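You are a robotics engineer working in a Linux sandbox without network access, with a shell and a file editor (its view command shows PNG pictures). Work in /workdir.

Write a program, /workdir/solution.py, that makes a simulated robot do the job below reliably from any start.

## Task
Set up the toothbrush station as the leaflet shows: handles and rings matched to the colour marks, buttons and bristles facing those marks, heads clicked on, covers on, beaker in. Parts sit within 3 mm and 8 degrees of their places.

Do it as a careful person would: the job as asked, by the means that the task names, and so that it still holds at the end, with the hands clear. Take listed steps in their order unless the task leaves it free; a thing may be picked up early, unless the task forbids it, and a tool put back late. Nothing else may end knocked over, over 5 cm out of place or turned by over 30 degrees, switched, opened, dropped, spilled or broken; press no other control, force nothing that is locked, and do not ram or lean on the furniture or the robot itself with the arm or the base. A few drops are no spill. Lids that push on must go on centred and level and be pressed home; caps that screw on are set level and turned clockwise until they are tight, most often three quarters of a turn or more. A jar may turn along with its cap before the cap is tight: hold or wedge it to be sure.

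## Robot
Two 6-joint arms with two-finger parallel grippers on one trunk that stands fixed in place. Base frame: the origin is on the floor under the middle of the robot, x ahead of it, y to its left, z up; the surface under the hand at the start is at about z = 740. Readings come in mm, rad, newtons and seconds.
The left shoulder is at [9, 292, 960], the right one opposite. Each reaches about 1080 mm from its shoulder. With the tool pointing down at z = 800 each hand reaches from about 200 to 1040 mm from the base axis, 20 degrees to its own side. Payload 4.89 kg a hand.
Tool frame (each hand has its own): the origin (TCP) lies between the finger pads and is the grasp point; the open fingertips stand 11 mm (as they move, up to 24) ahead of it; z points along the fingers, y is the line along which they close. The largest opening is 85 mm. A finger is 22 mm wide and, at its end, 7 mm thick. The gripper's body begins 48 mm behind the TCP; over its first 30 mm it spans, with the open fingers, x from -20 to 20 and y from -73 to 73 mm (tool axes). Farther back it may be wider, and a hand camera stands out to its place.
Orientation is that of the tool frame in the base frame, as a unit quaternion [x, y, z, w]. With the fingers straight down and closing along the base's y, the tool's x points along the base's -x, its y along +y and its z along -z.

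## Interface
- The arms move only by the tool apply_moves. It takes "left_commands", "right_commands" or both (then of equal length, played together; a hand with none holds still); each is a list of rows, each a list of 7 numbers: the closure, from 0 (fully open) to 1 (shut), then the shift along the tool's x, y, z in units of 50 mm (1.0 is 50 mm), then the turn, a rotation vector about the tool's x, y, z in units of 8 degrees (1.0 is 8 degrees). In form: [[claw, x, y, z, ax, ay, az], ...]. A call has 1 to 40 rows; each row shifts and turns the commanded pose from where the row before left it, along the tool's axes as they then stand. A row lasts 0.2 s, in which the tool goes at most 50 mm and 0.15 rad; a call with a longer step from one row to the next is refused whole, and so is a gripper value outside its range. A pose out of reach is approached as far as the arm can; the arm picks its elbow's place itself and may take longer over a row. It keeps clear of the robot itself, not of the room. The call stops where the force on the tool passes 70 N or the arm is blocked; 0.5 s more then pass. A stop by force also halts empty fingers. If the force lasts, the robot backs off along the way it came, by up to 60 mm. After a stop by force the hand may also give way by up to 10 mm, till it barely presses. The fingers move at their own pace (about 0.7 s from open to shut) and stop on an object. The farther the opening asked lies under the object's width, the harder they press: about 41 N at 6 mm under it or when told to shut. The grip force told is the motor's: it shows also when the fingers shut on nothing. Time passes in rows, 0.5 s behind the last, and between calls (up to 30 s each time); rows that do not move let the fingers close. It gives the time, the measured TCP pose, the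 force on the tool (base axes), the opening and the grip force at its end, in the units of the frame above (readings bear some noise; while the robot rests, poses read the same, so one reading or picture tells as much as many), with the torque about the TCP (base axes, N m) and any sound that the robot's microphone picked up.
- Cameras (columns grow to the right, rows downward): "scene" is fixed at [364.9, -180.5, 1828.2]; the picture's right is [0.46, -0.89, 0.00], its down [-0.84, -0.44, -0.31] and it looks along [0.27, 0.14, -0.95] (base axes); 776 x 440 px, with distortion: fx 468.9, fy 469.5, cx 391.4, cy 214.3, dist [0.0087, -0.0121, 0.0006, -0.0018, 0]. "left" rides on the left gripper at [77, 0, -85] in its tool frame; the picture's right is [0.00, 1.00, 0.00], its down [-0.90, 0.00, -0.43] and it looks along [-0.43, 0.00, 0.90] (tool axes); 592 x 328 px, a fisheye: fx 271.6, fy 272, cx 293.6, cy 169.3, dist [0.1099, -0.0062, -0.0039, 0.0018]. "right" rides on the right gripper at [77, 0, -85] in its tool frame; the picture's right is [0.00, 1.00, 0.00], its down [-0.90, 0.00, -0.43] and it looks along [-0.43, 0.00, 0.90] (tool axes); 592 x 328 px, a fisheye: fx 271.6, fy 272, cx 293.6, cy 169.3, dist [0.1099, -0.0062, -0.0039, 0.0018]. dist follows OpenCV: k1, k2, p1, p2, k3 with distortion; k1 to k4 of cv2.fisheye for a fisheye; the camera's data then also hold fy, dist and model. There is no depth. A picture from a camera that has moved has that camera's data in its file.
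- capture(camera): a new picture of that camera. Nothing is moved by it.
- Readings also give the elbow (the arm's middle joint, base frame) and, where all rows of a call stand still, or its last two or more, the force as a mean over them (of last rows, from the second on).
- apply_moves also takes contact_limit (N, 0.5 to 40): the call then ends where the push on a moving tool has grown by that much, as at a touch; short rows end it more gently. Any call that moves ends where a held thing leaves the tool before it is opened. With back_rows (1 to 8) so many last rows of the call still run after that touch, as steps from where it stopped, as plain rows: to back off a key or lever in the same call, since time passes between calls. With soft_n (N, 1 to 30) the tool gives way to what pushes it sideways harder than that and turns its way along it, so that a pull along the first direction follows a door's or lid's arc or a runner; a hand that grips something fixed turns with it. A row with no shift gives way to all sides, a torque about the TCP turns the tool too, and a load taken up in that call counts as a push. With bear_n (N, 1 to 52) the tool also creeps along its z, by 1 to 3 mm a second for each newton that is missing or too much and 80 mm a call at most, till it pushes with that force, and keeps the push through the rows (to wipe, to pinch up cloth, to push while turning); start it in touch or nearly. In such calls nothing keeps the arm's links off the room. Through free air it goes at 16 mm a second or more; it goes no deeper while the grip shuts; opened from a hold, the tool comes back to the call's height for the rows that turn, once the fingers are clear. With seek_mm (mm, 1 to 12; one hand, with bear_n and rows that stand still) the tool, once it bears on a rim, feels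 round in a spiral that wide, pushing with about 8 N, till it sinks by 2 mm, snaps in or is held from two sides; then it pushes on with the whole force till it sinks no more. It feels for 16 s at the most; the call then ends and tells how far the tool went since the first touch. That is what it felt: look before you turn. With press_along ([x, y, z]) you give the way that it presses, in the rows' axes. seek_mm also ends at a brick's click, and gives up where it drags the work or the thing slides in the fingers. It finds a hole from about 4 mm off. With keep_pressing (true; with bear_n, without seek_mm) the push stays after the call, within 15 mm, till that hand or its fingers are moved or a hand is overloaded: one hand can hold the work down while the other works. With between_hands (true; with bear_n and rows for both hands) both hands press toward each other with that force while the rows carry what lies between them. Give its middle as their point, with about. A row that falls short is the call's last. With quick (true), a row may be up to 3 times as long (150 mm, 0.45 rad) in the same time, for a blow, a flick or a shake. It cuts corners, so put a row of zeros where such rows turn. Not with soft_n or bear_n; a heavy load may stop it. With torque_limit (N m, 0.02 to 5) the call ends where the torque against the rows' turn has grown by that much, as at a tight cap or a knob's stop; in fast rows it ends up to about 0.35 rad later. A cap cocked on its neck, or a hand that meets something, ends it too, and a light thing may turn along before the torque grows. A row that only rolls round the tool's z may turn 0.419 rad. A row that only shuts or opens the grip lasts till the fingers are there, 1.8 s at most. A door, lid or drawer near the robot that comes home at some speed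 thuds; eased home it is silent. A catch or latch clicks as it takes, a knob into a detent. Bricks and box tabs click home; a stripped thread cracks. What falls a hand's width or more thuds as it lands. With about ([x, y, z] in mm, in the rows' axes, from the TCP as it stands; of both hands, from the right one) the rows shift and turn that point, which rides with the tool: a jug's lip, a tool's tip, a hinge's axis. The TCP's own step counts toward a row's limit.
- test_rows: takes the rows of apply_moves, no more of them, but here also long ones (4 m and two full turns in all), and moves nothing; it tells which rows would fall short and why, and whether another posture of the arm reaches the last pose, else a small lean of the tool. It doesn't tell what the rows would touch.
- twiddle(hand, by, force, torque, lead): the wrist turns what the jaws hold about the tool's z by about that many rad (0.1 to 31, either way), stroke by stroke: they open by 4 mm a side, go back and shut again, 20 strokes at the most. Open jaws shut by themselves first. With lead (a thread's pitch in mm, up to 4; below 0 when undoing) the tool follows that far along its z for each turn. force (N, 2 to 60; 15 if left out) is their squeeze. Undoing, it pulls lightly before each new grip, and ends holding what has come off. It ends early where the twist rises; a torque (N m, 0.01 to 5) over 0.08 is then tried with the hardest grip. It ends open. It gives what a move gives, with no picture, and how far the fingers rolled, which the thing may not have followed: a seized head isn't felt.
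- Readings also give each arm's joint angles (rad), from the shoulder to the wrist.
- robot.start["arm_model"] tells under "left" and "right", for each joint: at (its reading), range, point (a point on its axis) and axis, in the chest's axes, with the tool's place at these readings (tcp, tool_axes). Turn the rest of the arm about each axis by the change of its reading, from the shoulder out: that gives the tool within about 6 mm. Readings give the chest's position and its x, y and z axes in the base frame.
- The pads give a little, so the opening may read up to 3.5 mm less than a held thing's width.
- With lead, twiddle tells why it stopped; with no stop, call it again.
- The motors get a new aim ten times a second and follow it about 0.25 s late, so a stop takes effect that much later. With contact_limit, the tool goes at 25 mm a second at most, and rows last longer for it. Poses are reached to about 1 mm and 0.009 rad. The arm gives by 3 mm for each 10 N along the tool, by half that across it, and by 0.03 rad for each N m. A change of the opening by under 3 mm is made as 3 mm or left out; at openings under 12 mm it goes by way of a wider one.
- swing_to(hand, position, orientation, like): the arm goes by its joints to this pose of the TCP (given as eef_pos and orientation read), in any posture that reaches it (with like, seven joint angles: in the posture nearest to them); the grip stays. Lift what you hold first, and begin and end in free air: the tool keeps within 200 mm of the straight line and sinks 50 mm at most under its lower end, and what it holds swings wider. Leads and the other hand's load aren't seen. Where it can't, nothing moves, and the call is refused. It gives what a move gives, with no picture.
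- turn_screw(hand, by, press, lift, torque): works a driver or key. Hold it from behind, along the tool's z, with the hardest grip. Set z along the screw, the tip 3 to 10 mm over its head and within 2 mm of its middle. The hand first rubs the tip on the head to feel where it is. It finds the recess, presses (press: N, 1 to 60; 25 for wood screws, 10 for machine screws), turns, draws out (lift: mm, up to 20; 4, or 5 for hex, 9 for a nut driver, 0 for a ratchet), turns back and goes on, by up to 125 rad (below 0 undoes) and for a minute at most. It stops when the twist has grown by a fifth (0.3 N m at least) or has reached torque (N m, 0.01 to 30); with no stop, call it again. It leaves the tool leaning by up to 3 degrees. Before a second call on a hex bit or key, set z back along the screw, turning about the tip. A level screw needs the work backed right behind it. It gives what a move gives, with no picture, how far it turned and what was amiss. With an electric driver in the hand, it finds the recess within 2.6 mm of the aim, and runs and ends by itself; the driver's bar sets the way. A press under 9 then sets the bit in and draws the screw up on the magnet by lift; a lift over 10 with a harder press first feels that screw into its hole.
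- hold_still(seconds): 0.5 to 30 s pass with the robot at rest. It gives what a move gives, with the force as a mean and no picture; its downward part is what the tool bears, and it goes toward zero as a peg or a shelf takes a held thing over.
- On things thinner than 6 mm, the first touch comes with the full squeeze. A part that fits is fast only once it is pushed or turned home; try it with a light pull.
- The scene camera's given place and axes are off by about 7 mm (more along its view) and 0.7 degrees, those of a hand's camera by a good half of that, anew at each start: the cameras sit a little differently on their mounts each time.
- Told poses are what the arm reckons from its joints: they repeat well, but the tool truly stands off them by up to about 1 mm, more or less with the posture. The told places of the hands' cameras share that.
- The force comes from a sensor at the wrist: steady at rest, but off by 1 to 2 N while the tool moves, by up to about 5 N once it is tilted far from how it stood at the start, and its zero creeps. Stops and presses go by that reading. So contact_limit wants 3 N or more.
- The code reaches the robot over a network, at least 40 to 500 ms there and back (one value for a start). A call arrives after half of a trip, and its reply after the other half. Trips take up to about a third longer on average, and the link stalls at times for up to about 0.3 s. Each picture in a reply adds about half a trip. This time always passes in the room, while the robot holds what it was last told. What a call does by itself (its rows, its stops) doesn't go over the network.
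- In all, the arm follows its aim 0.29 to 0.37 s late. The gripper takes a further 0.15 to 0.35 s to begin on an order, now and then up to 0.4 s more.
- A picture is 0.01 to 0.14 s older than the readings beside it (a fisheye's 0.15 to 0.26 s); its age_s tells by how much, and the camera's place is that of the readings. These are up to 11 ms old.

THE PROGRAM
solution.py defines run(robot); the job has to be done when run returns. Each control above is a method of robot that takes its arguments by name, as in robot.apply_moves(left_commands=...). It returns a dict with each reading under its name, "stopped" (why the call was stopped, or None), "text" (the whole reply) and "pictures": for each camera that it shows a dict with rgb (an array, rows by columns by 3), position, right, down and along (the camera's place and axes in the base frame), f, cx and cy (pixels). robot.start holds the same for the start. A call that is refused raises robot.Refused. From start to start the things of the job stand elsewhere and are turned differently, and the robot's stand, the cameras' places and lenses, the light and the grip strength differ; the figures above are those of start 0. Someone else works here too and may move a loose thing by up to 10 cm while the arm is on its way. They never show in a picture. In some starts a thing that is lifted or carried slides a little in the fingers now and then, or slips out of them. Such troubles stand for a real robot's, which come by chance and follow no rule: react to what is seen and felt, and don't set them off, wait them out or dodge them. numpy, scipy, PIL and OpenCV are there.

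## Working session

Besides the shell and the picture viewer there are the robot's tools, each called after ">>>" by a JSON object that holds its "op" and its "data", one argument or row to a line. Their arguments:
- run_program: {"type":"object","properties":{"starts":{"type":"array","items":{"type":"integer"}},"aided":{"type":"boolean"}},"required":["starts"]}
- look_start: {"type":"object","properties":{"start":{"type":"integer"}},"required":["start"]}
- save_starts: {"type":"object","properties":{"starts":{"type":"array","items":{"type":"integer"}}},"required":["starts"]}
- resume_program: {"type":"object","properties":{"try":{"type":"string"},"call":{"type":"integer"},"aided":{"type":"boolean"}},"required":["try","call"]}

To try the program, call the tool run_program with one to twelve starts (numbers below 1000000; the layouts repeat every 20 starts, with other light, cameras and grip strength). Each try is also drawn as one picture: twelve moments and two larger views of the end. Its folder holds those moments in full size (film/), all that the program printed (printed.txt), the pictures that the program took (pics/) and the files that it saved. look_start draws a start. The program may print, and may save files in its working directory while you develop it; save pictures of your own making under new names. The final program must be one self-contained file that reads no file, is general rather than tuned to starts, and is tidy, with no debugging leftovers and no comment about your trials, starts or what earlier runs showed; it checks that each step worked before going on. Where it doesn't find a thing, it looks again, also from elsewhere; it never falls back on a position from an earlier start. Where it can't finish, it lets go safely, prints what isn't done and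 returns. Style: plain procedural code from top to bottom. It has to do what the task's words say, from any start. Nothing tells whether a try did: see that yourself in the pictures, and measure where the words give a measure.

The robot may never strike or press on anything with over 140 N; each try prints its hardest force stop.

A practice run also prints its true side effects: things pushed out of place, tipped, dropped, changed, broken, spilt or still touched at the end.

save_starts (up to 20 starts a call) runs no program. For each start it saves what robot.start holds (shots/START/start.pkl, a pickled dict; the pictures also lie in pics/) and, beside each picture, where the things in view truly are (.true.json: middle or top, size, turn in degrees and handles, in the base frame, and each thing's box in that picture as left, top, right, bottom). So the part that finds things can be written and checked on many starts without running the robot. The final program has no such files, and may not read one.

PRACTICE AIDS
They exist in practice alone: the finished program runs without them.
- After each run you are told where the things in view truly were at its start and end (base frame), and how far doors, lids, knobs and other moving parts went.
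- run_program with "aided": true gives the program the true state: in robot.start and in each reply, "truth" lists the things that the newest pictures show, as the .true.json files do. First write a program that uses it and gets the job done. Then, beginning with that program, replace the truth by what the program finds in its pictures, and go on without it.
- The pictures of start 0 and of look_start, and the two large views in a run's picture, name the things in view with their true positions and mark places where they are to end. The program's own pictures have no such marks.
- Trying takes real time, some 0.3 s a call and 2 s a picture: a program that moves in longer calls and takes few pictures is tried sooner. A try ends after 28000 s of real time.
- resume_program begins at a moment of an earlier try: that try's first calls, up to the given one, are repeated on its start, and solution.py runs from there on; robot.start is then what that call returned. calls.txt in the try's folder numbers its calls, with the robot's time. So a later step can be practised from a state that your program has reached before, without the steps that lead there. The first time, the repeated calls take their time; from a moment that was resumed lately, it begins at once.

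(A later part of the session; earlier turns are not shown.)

View /workdir/tmp/ov0.png

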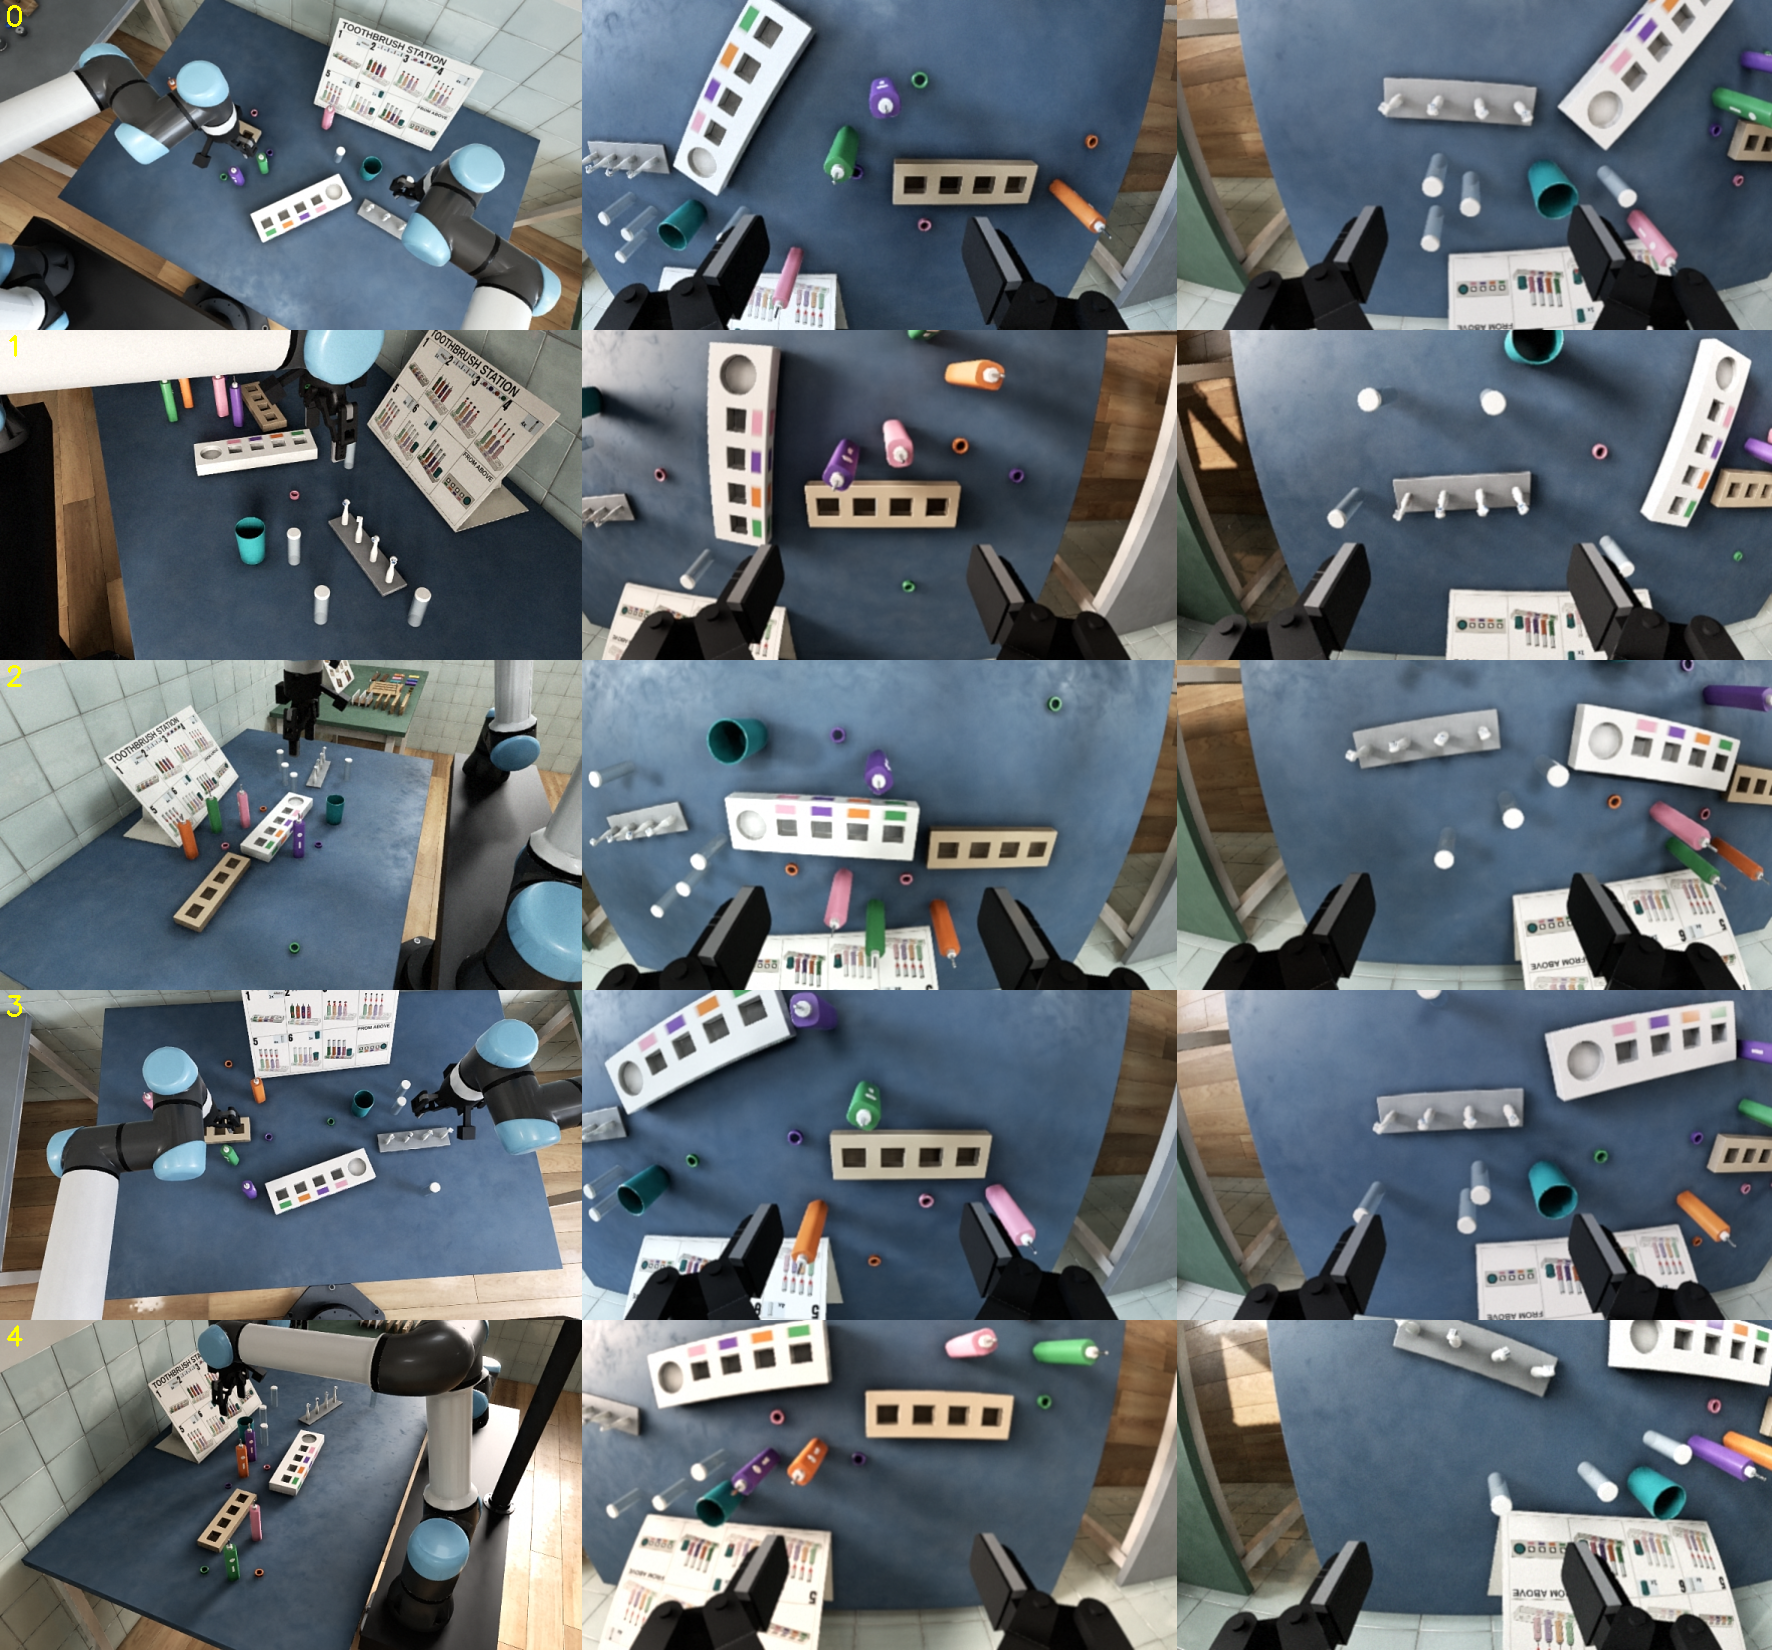

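```bash
cd /workdir; cat > tmp/truths.py <<'E'
import json, numpy as np
for s in range(20):
    th={}
    for c in ['scene','left','right']:
        for t in json.load(open(f'shots/{s}/pics/000_{c}.true.json'))['things']:
            th[(t['name'],tuple(t['centre']))]=t
    print('---',s)
    out=[]
    for (n,c),t in sorted(th.items()):
        out.append(f"{n.replace('brush ','').replace('clear ','').replace('charging ','').replace('rinse ','')}({c[0]:.0f},{c[1]:.0f},y{t['yaw']:.0f})"+(f" TILT{t['tilt']}" if t['tilt'] else ''))
    print(' '.join(out))
    for k in th.values():
        ex=set(k)-{'name','centre','size','yaw','tilt','foot_top_z','box'}
        if ex: print(k)
    print(sorted(set((t['name'].split()[-1],tuple(t['size']),tuple(t['foot_top_z'])) for t in th.values())))
E
python3 tmp/truths.py
```

```text
--- 0
head(638,-361,y-134) head(642,-307,y-69) base(552,-123,y-37) cover(729,-421,y-94) cover(750,-154,y-67) cover(760,-373,y-142) cover(823,-432,y92) green handle(609,42,y41) green ring(526,142,y-73) orange handle(695,406,y-121) orange ring(606,449,y129) pink handle(842,-69,y-14) pink ring(767,167,y62) purple handle(538,92,y-80) purple ring(666,52,y-85) teal beaker(751,-258,y98)
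[('base', (300.0, 90.0, 34.0), (740.0, 774.0)), ('beaker', (58.0, 57.0, 82.0), (740.0, 822.0)), ('cover', (26.0, 26.0, 84.0), (740.0, 824.0)), ('handle', (31.0, 27.0, 149.0), (740.0, 889.0)), ('head', (14.0, 15.0, 70.0), (748.0, 818.0)), ('ring', (22.0, 22.0, 9.0), (740.0, 749.0))]
--- 1
head(741,-134,y-62) head(744,-188,y-127) base(643,166,y170) cover(599,-317,y-18) cover(605,-178,y135) cover(752,-386,y-111) cover(844,43,y107) green handle(482,421,y91) green ring(903,426,y-108) orange handle(539,474,y-102) orange ring(638,487,y-158) pink handle(619,389,y-174) pink ring(677,-7,y114) purple handle(647,324,y-124) purple ring(683,586,y-87) teal beaker(533,-134,y-113)
[('base', (300.0, 90.0, 34.0), (740.0, 774.0)), ('beaker', (58.0, 57.0, 82.0), (740.0, 822.0)), ('cover', (26.0, 26.0, 84.0), (740.0, 824.0)), ('handle', (31.0, 27.0, 149.0), (740.0, 889.0)), ('head', (14.0, 15.0, 70.0), (748.0, 818.0)), ('ring', (22.0, 22.0, 9.0), (740.0, 749.0))]
--- 2
head(627,-197,y-58) head(634,-250,y-123) base(638,85,y-93) cover(527,-281,y37) cover(673,-106,y-107) cover(730,-159,y106) cover(791,-250,y-163) green handle(812,173,y68) green ring(437,445,y146) orange handle(813,294,y72) orange ring(730,22,y17) pink handle(744,115,y138) pink ring(747,228,y-117) purple handle(539,176,y-145) purple ring(500,118,y10) teal beaker(495,-14,y4)
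[('base', (300.0, 90.0, 34.0), (740.0, 774.0)), ('beaker', (58.0, 57.0, 82.0), (740.0, 822.0)), ('cover', (26.0, 26.0, 84.0), (740.0, 824.0)), ('handle', (31.0, 27.0, 149.0), (740.0, 889.0)), ('head', (14.0, 15.0, 70.0), (748.0, 818.0)), ('ring', (22.0, 22.0, 9.0), (740.0, 749.0))]
--- 3
head(664,-139,y-62) head(666,-193,y-127) base(560,65,y-74) cover(513,-234,y-99) cover(762,-179,y-59) cover(800,-348,y79) cover(812,-197,y-7) green handle(641,312,y-118) green ring(739,17,y32) orange handle(830,226,y113) orange ring(949,319,y108) pink handle(804,522,y105) pink ring(815,405,y0) purple handle(541,261,y4) purple ring(704,205,y-9) teal beaker(773,-73,y-60)
[('base', (300.0, 90.0, 34.0), (740.0, 774.0)), ('beaker', (58.0, 57.0, 82.0), (740.0, 822.0)), ('cover', (26.0, 26.0, 84.0), (740.0, 824.0)), ('handle', (31.0, 27.0, 149.0), (740.0, 889.0)), ('head', (14.0, 15.0, 70.0), (748.0, 818.0)), ('ring', (22.0, 22.0, 9.0), (740.0, 749.0))]
--- 4
head(592,-299,y-149) head(610,-247,y-84) base(543,5,y-87) cover(410,-447,y-8) cover(695,-51,y-127) cover(750,-155,y-77) cover(770,-293,y1) green handle(522,493,y-136) green ring(601,507,y17) orange handle(686,127,y-137) orange ring(464,458,y-90) pink handle(527,347,y118) pink ring(631,65,y151) purple handle(700,43,y-139) purple ring(705,195,y-8) teal beaker(767,-50,y77)
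[('base', (300.0, 90.0, 34.0), (740.0, 774.0)), ('beaker', (58.0, 57.0, 82.0), (740.0, 822.0)), ('cover', (26.0, 26.0, 84.0), (740.0, 824.0)), ('handle', (31.0, 27.0, 149.0), (740.0, 889.0)), ('head', (14.0, 15.0, 70.0), (748.0, 818.0)), ('ring', (22.0, 22.0, 9.0), (740.0, 749.0))]
--- 5
head(576,-239,y-139) head(585,-186,y-74) base(492,25,y90) cover(335,-159,y93) cover(475,-213,y85) cover(522,-413,y-109) cover(795,-241,y1) green handle(630,137,y20) green ring(768,79,y-135) orange handle(812,245,y55) orange ring(541,355,y-19) pink handle(742,415,y-78) pink ring(583,-24,y-159) purple handle(698,56,y38) purple ring(536,289,y54) teal beaker(782,-121,y-41)
[('base', (300.0, 90.0, 34.0), (740.0, 774.0)), ('beaker', (58.0, 57.0, 82.0), (740.0, 822.0)), ('cover', (26.0, 26.0, 84.0), (740.0, 824.0)), ('handle', (31.0, 27.0, 149.0), (740.0, 889.0)), ('head', (14.0, 15.0, 70.0), (748.0, 818.0)), ('ring', (22.0, 22.0, 9.0), (740.0, 749.0))]
--- 6
head(687,-244,y-62) head(690,-298,y-127) base(606,-14,y-141) cover(617,-208,y139) cover(795,-46,y127) cover(865,7,y157) cover(946,-298,y85) green handle(797,37,y-119) green ring(889,241,y121) orange handle(834,304,y-131) orange ring(920,288,y-52) pink handle(802,109,y3) pink ring(895,93,y139) purple handle(704,358,y-150) purple ring(602,156,y74) teal beaker(912,-220,y-9)
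[('base', (300.0, 90.0, 34.0), (740.0, 774.0)), ('beaker', (58.0, 57.0, 82.0), (740.0, 822.0)), ('cover', (26.0, 26.0, 84.0), (740.0, 824.0)), ('handle', (31.0, 27.0, 149.0), (740.0, 889.0)), ('head', (14.0, 15.0, 70.0), (748.0, 818.0)), ('ring', (22.0, 22.0, 9.0), (740.0, 749.0))]
--- 7
head(668,-118,y-60) head(673,-172,y-125) base(721,79,y-175) cover(675,-36,y-12) cover(833,-153,y63) cover(839,-97,y93) cover(913,106,y134) green handle(875,462,y60) green ring(547,296,y9) orange handle(913,167,y-43) orange ring(912,375,y18) pink handle(613,401,y90) pink ring(875,301,y-140) purple handle(653,337,y-4) purple ring(649,205,y71) teal beaker(932,-237,y-107)
[('base', (300.0, 90.0, 34.0), (740.0, 774.0)), ('beaker', (58.0, 57.0, 82.0), (740.0, 822.0)), ('cover', (26.0, 26.0, 84.0), (740.0, 824.0)), ('handle', (31.0, 27.0, 149.0), (740.0, 889.0)), ('head', (14.0, 15.0, 70.0), (748.0, 818.0)), ('ring', (22.0, 22.0, 9.0), (740.0, 749.0))]
--- 8
head(654,-283,y-168) head(688,-240,y-103) base(557,-14,y123) cover(613,-476,y75) cover(733,-76,y83) cover(788,-84,y-27) cover(799,-316,y-107) green handle(529,199,y122) green ring(592,227,y-22) orange handle(413,327,y26) orange ring(572,339,y-88) pink handle(870,318,y-134) pink ring(418,217,y1) purple handle(819,79,y-46) purple ring(516,376,y-64) teal beaker(804,-201,y-19)
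[('base', (300.0, 90.0, 34.0), (740.0, 774.0)), ('beaker', (58.0, 57.0, 82.0), (740.0, 822.0)), ('cover', (26.0, 26.0, 84.0), (740.0, 824.0)), ('handle', (31.0, 27.0, 149.0), (740.0, 889.0)), ('head', (14.0, 15.0, 70.0), (748.0, 818.0)), ('ring', (22.0, 22.0, 9.0), (740.0, 749.0))]
--- 9
head(612,-85,y-140) head(622,-31,y-75) base(466,30,y-93) cover(400,-249,y-126) cover(469,-181,y126) cover(688,-81,y120) cover(800,-128,y-138) green handle(739,82,y61) green ring(823,462,y179) orange handle(646,220,y162) orange ring(581,224,y38) pink handle(624,111,y62) pink ring(531,240,y-75) purple handle(834,96,y122) purple ring(519,374,y-109) teal beaker(789,-369,y157)
[('base', (300.0, 90.0, 34.0), (740.0, 774.0)), ('beaker', (58.0, 57.0, 82.0), (740.0, 822.0)), ('cover', (26.0, 26.0, 84.0), (740.0, 824.0)), ('handle', (31.0, 27.0, 149.0), (740.0, 889.0)), ('head', (14.0, 15.0, 70.0), (748.0, 818.0)), ('ring', (22.0, 22.0, 9.0), (740.0, 749.0))]
--- 10
head(637,-226,y-64) head(638,-280,y-129) base(513,-67,y165) cover(559,-226,y134) cover(715,-206,y-2) cover(749,-385,y-137) cover(765,-139,y31) green handle(739,468,y-98) green ring(519,466,y118) orange handle(847,362,y-137) orange ring(720,-70,y12) pink handle(775,302,y-128) pink ring(430,377,y124) purple handle(710,-12,y-153) purple ring(581,230,y36) teal beaker(604,90,y167)
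[('base', (300.0, 90.0, 34.0), (740.0, 774.0)), ('beaker', (58.0, 57.0, 82.0), (740.0, 822.0)), ('cover', (26.0, 26.0, 84.0), (740.0, 824.0)), ('handle', (31.0, 27.0, 149.0), (740.0, 889.0)), ('head', (14.0, 15.0, 70.0), (748.0, 818.0)), ('ring', (22.0, 22.0, 9.0), (740.0, 749.0))]
--- 11
head(642,-246,y-134) head(645,-192,y-69) base(747,171,y8) cover(685,-137,y91) cover(766,-155,y56) cover(775,65,y94) cover(885,-125,y-162) green handle(654,531,y90) green ring(543,473,y161) orange handle(814,469,y-168) orange ring(543,250,y109) pink handle(519,414,y-125) pink ring(647,13,y-175) purple handle(732,7,y31) purple ring(916,324,y-173) teal beaker(572,9,y-36)
[('base', (300.0, 90.0, 34.0), (740.0, 774.0)), ('beaker', (58.0, 57.0, 82.0), (740.0, 822.0)), ('cover', (26.0, 26.0, 84.0), (740.0, 824.0)), ('handle', (31.0, 27.0, 149.0), (740.0, 889.0)), ('head', (14.0, 15.0, 70.0), (748.0, 818.0)), ('ring', (22.0, 22.0, 9.0), (740.0, 749.0))]
--- 12
head(528,-299,y-50) head(542,-351,y-115) base(573,-36,y-91) cover(366,-87,y152) cover(483,-105,y65) cover(540,-230,y155) cover(698,-148,y-167) green handle(762,19,y171) green ring(501,180,y2) orange handle(549,266,y-168) orange ring(594,462,y2) pink handle(436,156,y178) pink ring(667,56,y-49) purple handle(442,404,y41) purple ring(746,122,y-170) teal beaker(762,-296,y30)
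[('base', (300.0, 90.0, 34.0), (740.0, 774.0)), ('beaker', (58.0, 57.0, 82.0), (740.0, 822.0)), ('cover', (26.0, 26.0, 84.0), (740.0, 824.0)), ('handle', (31.0, 27.0, 149.0), (740.0, 889.0)), ('head', (14.0, 15.0, 70.0), (748.0, 818.0)), ('ring', (22.0, 22.0, 9.0), (740.0, 749.0))]
--- 13
head(551,-175,y-130) head(551,-121,y-65) base(688,-39,y-90) cover(694,-239,y164) cover(781,-73,y-160) cover(908,-331,y152) cover(923,-382,y-116) green handle(713,339,y18) green ring(553,56,y-27) orange handle(498,176,y-161) orange ring(844,94,y37) pink handle(484,-36,y-58) pink ring(770,-155,y-104) purple handle(781,18,y63) purple ring(837,8,y8) teal beaker(828,-261,y-3)
[('base', (300.0, 90.0, 34.0), (740.0, 774.0)), ('beaker', (58.0, 57.0, 82.0), (740.0, 822.0)), ('cover', (26.0, 26.0, 84.0), (740.0, 824.0)), ('handle', (31.0, 27.0, 149.0), (740.0, 889.0)), ('head', (14.0, 15.0, 70.0), (748.0, 818.0)), ('ring', (22.0, 22.0, 9.0), (740.0, 749.0))]
--- 14
head(670,-264,y-131) head(671,-210,y-66) base(574,48,y-160) cover(536,-324,y-74) cover(563,-198,y-137) cover(768,-87,y-133) cover(857,-162,y-84) green handle(807,267,y116) green ring(399,224,y-148) orange handle(439,289,y175) orange ring(600,347,y-73) pink handle(792,368,y-31) pink ring(517,194,y42) purple handle(549,423,y-39) purple ring(633,517,y164) teal beaker(670,-119,y17)
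[('base', (300.0, 90.0, 34.0), (740.0, 774.0)), ('beaker', (58.0, 57.0, 82.0), (740.0, 822.0)), ('cover', (26.0, 26.0, 84.0), (740.0, 824.0)), ('handle', (31.0, 27.0, 149.0), (740.0, 889.0)), ('head', (14.0, 15.0, 70.0), (748.0, 818.0)), ('ring', (22.0, 22.0, 9.0), (740.0, 749.0))]
--- 15
head(561,-223,y-58) head(567,-277,y-123) base(611,-60,y-176) cover(565,-155,y-129) cover(690,-498,y-112) cover(772,-463,y65) cover(774,-296,y163) green handle(789,46,y-23) green ring(367,181,y53) orange handle(646,122,y-31) orange ring(626,53,y-15) pink handle(773,152,y65) pink ring(715,73,y-30) purple handle(472,193,y4) purple ring(793,283,y138) teal beaker(743,-188,y112)
[('base', (300.0, 90.0, 34.0), (740.0, 774.0)), ('beaker', (58.0, 57.0, 82.0), (740.0, 822.0)), ('cover', (26.0, 26.0, 84.0), (740.0, 824.0)), ('handle', (31.0, 27.0, 149.0), (740.0, 889.0)), ('head', (14.0, 15.0, 70.0), (748.0, 818.0)), ('ring', (22.0, 22.0, 9.0), (740.0, 749.0))]
--- 16
head(533,-212,y-136) head(538,-158,y-71) base(442,141,y96) cover(345,-221,y53) cover(471,-388,y148) cover(488,-87,y82) cover(670,56,y-132) green handle(739,109,y1) green ring(793,322,y63) orange handle(707,372,y-174) orange ring(731,223,y-166) pink handle(559,341,y-17) pink ring(464,363,y14) purple handle(572,188,y-155) purple ring(594,83,y137) teal beaker(671,-138,y74)
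[('base', (300.0, 90.0, 34.0), (740.0, 774.0)), ('beaker', (58.0, 57.0, 82.0), (740.0, 822.0)), ('cover', (26.0, 26.0, 84.0), (740.0, 824.0)), ('handle', (31.0, 27.0, 149.0), (740.0, 889.0)), ('head', (14.0, 15.0, 70.0), (748.0, 818.0)), ('ring', (22.0, 22.0, 9.0), (740.0, 749.0))]
--- 17
head(560,-316,y-150) head(579,-265,y-85) base(708,-49,y-84) cover(611,-160,y-153) cover(706,-347,y-121) cover(814,-139,y121) cover(818,-264,y-168) green handle(601,392,y-47) green ring(828,357,y165) orange handle(868,207,y47) orange ring(844,-50,y-42) pink handle(858,57,y-30) pink ring(654,216,y-126) purple handle(601,243,y-16) purple ring(885,312,y-35) teal beaker(546,-18,y102)
[('base', (300.0, 90.0, 34.0), (740.0, 774.0)), ('beaker', (58.0, 57.0, 82.0), (740.0, 822.0)), ('cover', (26.0, 26.0, 84.0), (740.0, 824.0)), ('handle', (31.0, 27.0, 149.0), (740.0, 889.0)), ('head', (14.0, 15.0, 70.0), (748.0, 818.0)), ('ring', (22.0, 22.0, 9.0), (740.0, 749.0))]
--- 18
head(529,-159,y-64) head(530,-213,y-129) base(439,6,y153) cover(450,-172,y10) cover(667,-131,y-107) cover(736,-232,y-169) cover(839,-280,y-60) green handle(460,367,y112) green ring(554,187,y100) orange handle(390,247,y42) orange ring(761,377,y104) pink handle(453,241,y-170) pink ring(684,17,y169) purple handle(531,250,y109) purple ring(430,452,y10) teal beaker(667,-52,y70)
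[('base', (300.0, 90.0, 34.0), (740.0, 774.0)), ('beaker', (58.0, 57.0, 82.0), (740.0, 822.0)), ('cover', (26.0, 26.0, 84.0), (740.0, 824.0)), ('handle', (31.0, 27.0, 149.0), (740.0, 889.0)), ('head', (14.0, 15.0, 70.0), (748.0, 818.0)), ('ring', (22.0, 22.0, 9.0), (740.0, 749.0))]
--- 19
head(706,-197,y-140) head(715,-143,y-75) base(547,93,y-1) cover(667,-77,y163) cover(698,-3,y-29) cover(814,-269,y82) cover(850,-164,y-68) green handle(616,286,y6) green ring(543,229,y122) orange handle(713,262,y120) orange ring(621,542,y88) pink handle(626,395,y48) pink ring(660,184,y-119) purple handle(749,188,y25) purple ring(845,405,y88) teal beaker(795,1,y145)
[('base', (300.0, 90.0, 34.0), (740.0, 774.0)), ('beaker', (58.0, 57.0, 82.0), (740.0, 822.0)), ('cover', (26.0, 26.0, 84.0), (740.0, 824.0)), ('handle', (31.0, 27.0, 149.0), (740.0, 889.0)), ('head', (14.0, 15.0, 70.0), (748.0, 818.0)), ('ring', (22.0, 22.0, 9.0), (740.0, 749.0))]
```

View /workdir/tmp/ov2.png

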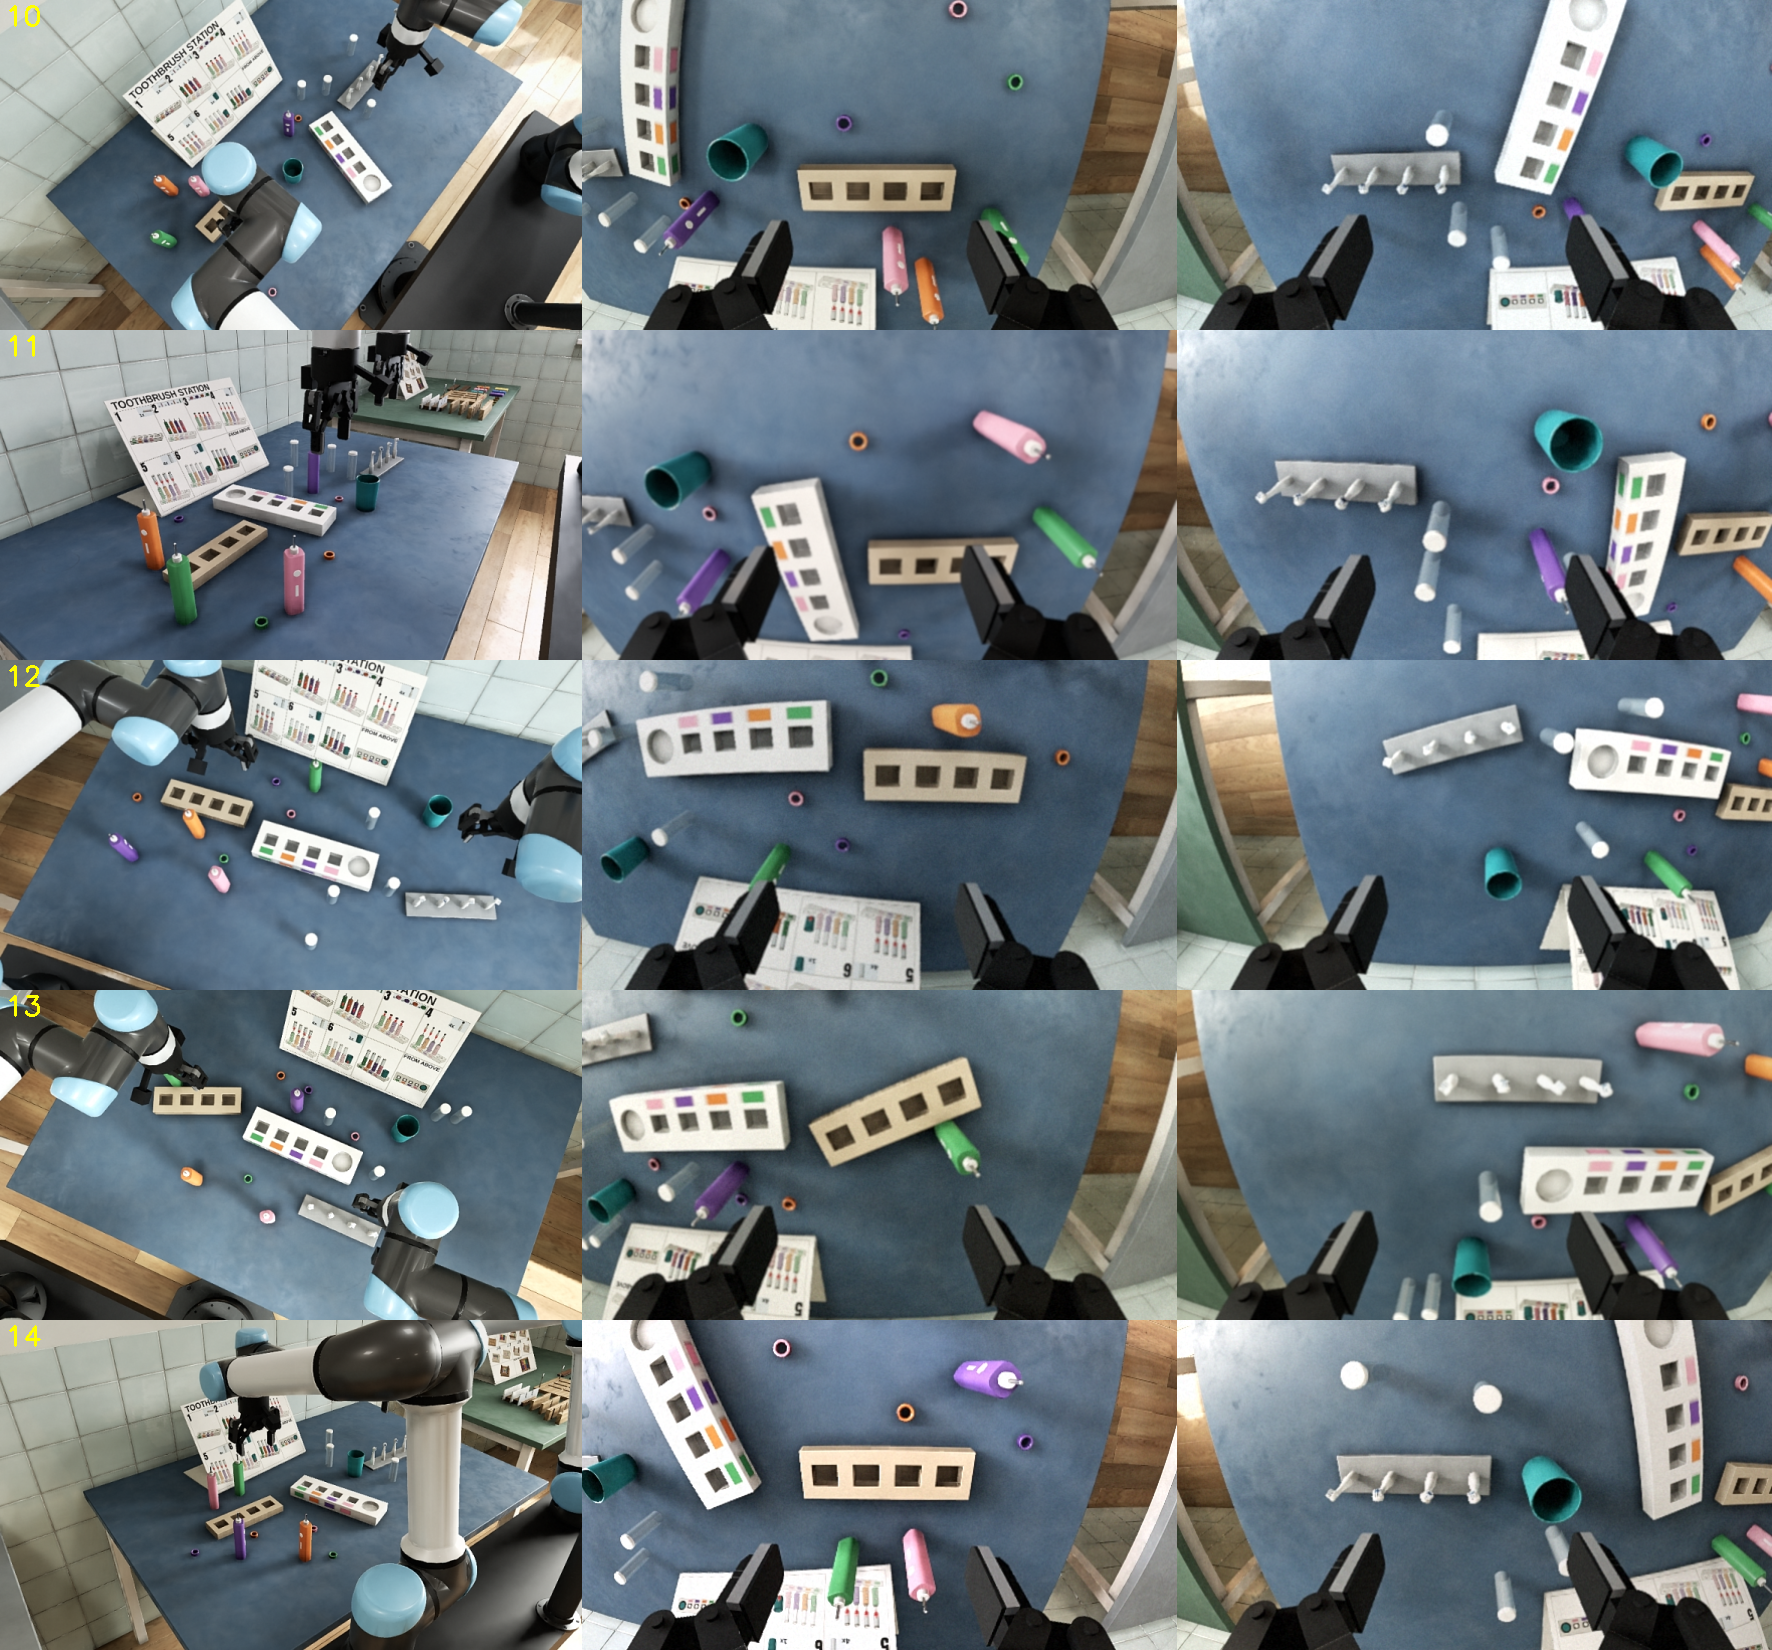

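```bash
cd /workdir; mkdir -p dev; cat > dev/lib0.py <<'E'
import numpy as np, cv2, pickle, time
from scipy.spatial.transform import Rotation as Rot
S = {}
def note(r):
    S['last'] = r
    return r
def pose(h):
    r = S['last']
    return np.array(r[h+'_eef_pos'], float), Rot.from_quat(r[h+'_orientation']).as_matrix()
def down(yaw=0.0, pitch=0.0):
    return Rot.from_euler('z', yaw, degrees=True).as_matrix() @ Rot.from_euler('y', -pitch, degrees=True).as_matrix() @ np.diag([-1., 1., -1.])
def rows_to(p0, R0, p1, R1, claw, step=45., turn=0.14):
    rv = Rot.from_matrix(R0.T @ R1).as_rotvec()
    n = int(max(1, np.ceil(np.linalg.norm(p1-p0)/step), np.ceil(np.linalg.norm(rv)/turn)))
    rows = []
    R = R0
    for i in range(n):
        d = R.T @ (p1-p0)/n
        rows.append([claw, *(d/50), *(rv/n/np.radians(8))])
        R = R @ Rot.from_rotvec(rv/n).as_matrix()
    return [[float(v) for v in r] for r in rows]
def go(robot, h, p, R, claw=0., step=45., **kw):
    p0, R0 = pose(h)
    rows = rows_to(p0, R0, np.array(p, float), R, claw, step)
    while rows:
        r = note(robot.apply_moves(**{h+'_commands': rows[:40]}, **kw))
        rows = rows[40:]
        if r['stopped']: print('stopped', r['stopped']); break
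    p1, R1 = pose(h)
    print('go', h, np.round(p,1), 'err', np.round(p1-p,2), np.round(np.degrees(Rot.from_matrix(R.T@R1).as_rotvec()),2), 'pics', list(r.get('pictures',{})), 't', r['clock'])
    return r
CAM = np.array([77., 0, -85]); ALONG = np.array([-0.43, 0, 0.903])
def look(robot, h, target, dist, yaw, pitch):
    R = down(yaw, pitch)
    p = np.array(target, float) - R @ ALONG * dist - R @ CAM
    return p, R
E
cat dev/lib0.py > solution.py; cat >> solution.py <<'E'
def run(robot):
    note(robot.start)
    print([a for a in dir(robot) if not a.startswith('_')])
    p, R = look(robot, 'right', [920,-130,850], 260, -5, 25)
    r = go(robot, 'right', p, R)
    print(r['text']); print(r.keys())
    r = robot.capture(camera='right'); print(r['text']); print(r.keys())
    for y, z in [(-40, 900), (-200, 900), (-200, 830), (-40,850)]:
        p, R = look(robot, 'right', [920,y,z], 180, -5, 25)
        p[2] = max(p[2], 950)
        r = go(robot, 'right', p, R)
        r = robot.capture(camera='right')
E
```

```text
(no output)
```

>>> {"op": "run_program", "data": {
  "starts": [0],
  "aided": true
}}

```text
start 0: the program ran to its end; ended at 8 s after 10 calls; force stops 0; side effects: none; picture: runs/003_start0/film.png
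truly, at the start (base frame, mm): charging base middle [552.0, -123.0, 757.0], turned -37.0 degrees; green brush handle middle [609.0, 42.0, 814.0], turned 41.0 degrees; green ring middle [526.0, 142.0, 744.0], turned -73.0 degrees; clear brush cover middle [760.0, -373.0, 782.0], turned -142.0 degrees; orange brush handle middle [695.0, 406.0, 814.0], turned -121.0 degrees; orange ring middle [606.0, 449.0, 744.0], turned 129.0 degrees; clear brush cover middle [729.0, -421.0, 782.0], turned -94.0 degrees; purple brush handle middle [538.0, 92.0, 814.0], turned -80.0 degrees; purple ring middle [666.0, 52.0, 744.0], turned -85.0 degrees; clear brush cover middle [750.0, -154.0, 782.0], turned -67.0 degrees; pink brush handle middle [842.0, -69.0, 814.0], turned -14.0 degrees; pink ring middle [767.0, 167.0, 744.0], turned 62.0 degrees; clear brush cover middle [823.0, -432.0, 782.0], turned 92.0 degrees; teal rinse beaker middle [751.0, -258.0, 781.0], turned 98.0 degrees; brush head middle [642.0, -307.0, 783.0], turned -69.0 degrees; brush head middle [638.0, -361.0, 783.0], turned -134.0 degrees
truly, at the end (base frame, mm): charging base middle [552.0, -123.0, 757.0], turned -37.0 degrees; green brush handle middle [609.0, 42.0, 814.0], turned 41.0 degrees; green ring middle [526.0, 142.0, 744.0], turned -73.0 degrees; clear brush cover middle [760.0, -373.0, 782.0], turned -142.0 degrees; orange brush handle middle [695.0, 406.0, 814.0], turned -121.0 degrees; orange ring middle [606.0, 449.0, 744.0], turned 129.0 degrees; clear brush cover middle [729.0, -421.0, 782.0], turned -94.0 degrees; purple brush handle middle [538.0, 92.0, 814.0], turned -80.0 degrees; purple ring middle [666.0, 52.0, 744.0], turned -85.0 degrees; clear brush cover middle [750.0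, -154.0, 782.0], turned -67.0 degrees; pink brush handle middle [842.0, -69.0, 814.0], turned -14.0 degrees; pink ring middle [767.0, 167.0, 744.0], turned 62.0 degrees; clear brush cover middle [823.0, -432.0, 782.0], turned 92.0 degrees; teal rinse beaker middle [751.0, -258.0, 781.0], turned 98.0 degrees; brush head middle [642.0, -307.0, 783.0], turned -69.0 degrees; brush head middle [638.0, -361.0, 783.0], turned -134.0 degrees
['Refused', 'start']
go right [ 825.5 -121.7  971. ] err [-0.22  0.63 -0.34] [0.24 0.12 0.23] pics [] t 2.5
clock: 2.5
left_eef_pos: [555.0, 79.0, 1046.4]
left_orientation: [0.0, 1.0, 0.0, 0.0]
left_ft_force: [0.2, 0.3, 0.2]
left_moment: [-0.05, 0.02, 0.0]
left_gripper_width: 85.1
left_gripper_force: 0.1
left_joint angles: [0.379, 0.244, 0.0, 1.541, 1.787, 1.571, 0.379]
left_elbow: [152.9, 375.1, 1371.7]
right_eef_pos: [825.3, -121.1, 970.7]
right_orientation: [0.045, 0.975, -0.011, 0.215]
right_ft_force: [-0.2, -0.7, -1.0]
right_moment: [0.06, -0.06, 0.07]
right_gripper_width: 85.1
right_gripper_force: 0.0
right_joint angles: [0.25, 0.667, 0.0, 1.278, 2.356, 1.712, 0.311]
right_elbow: [313.1, -348.0, 1294.0]
right joints allow a turn about the tool's z of: [2.618, -3.316]
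chest position: [0.0, -0.1, 960.2]
chest axes: [[1.0, 0.0002, -0.0001], [-0.0002, 1.0, 0.0], [0.0001, 0.0, 1.0]]
dict_keys(['stopped', 'text', 'clock', 'left_eef_pos', 'left_orientation', 'left_ft_force', 'left_moment', 'left_gripper_width', 'left_gripper_force', 'left_joint angles', 'left_elbow', 'right_eef_pos', 'right_orientation', 'right_ft_force', 'right_moment', 'right_gripper_width', 'right_gripper_force', 'right_joint angles', 'right_elbow', "right joints allow a turn about the tool's z of", 'chest position', 'chest axes', 'truth', 'pictures'])
taken
dict_keys(['stopped', 'text', 'taken', 'truth', 'pictures'])
go right [887.  -37.1 970.1] err [-0.89  0.01  0.49] [ 0.03  0.15 -0.2 ] pics [] t 3.9
go right [ 887.  -197.1  970.1] err [ 0.81 -0.39 -0.41] [-0.35 -0.2  -0.22] pics [] t 5.6
go right [ 887.  -197.1  950. ] err [0.21 0.21 0.  ] [-0.13 -0.2   0.2 ] pics [] t 6.6
go right [887.  -37.1 950. ] err [-0.19 -0.09 -0.6 ] [0.24 0.12 0.23] pics [] t 8.1
```

```bash
cd /workdir; ls -R runs/003_start0; cat runs/003_start0/calls.txt; cat > dev/mont.py <<'E'
import sys, cv2, numpy as np
def mont(files, out, cols=2, scale=1.0, rot=False):
    ims=[]
    for f in files:
        im=cv2.imread(f) if isinstance(f,str) else f
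        if rot: im=im[::-1,::-1].copy()
        im=cv2.resize(im,None,fx=scale,fy=scale,interpolation=cv2.INTER_CUBIC if scale>1 else cv2.INTER_AREA)
        if isinstance(f,str): cv2.putText(im,f.split('/')[-1][:-4],(4,14),0,0.5,(0,255,255),1)
        ims.append(im)
    h=max(i.shape[0] for i in ims); w=max(i.shape[1] for i in ims)
    ims=[np.pad(i,((0,h-i.shape[0]),(0,w-i.shape[1]),(0,0))) for i in ims]
    while len(ims)%cols: ims.append(np.zeros_like(ims[0]))
    cv2.imwrite(out,np.vstack([np.hstack(ims[i:i+cols]) for i in range(0,len(ims),cols)]))
if __name__=='__main__':
    mont(sys.argv[5:],sys.argv[1],int(sys.argv[2]),float(sys.argv[3]),int(sys.argv[4]))
E
python3 dev/mont.py tmp/m.png 2 1.6 1 $(ls runs/003_start0/pics/*right.png | tail -5)
```

```text
runs/003_start0:
calls.txt
film
film.png
pics
printed.txt
solution.py

runs/003_start0/film:
00_0s.png
01_0s.png
02_0s.png
03_6s.png
04_6s.png
05_6s.png
06_6s.png
07_6s.png
08_6s.png
09_8s.png
10_8s.png
11_8s.png

runs/003_start0/pics:
000_left.json
000_left.png
000_right.json
000_right.png
000_scene.json
000_scene.png
002_right.json
002_right.png
004_right.json
004_right.png
007_right.json
007_right.png
009_right.json
009_right.png
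011_right.json
011_right.png
1 2.5 s apply_moves
2 2.6 s capture
3 3.9 s apply_moves
4 4.0 s capture
5 5.6 s apply_moves
6 5.7 s capture
7 6.6 s apply_moves
8 6.6 s capture
9 8.1 s apply_moves
10 8.2 s capture
```

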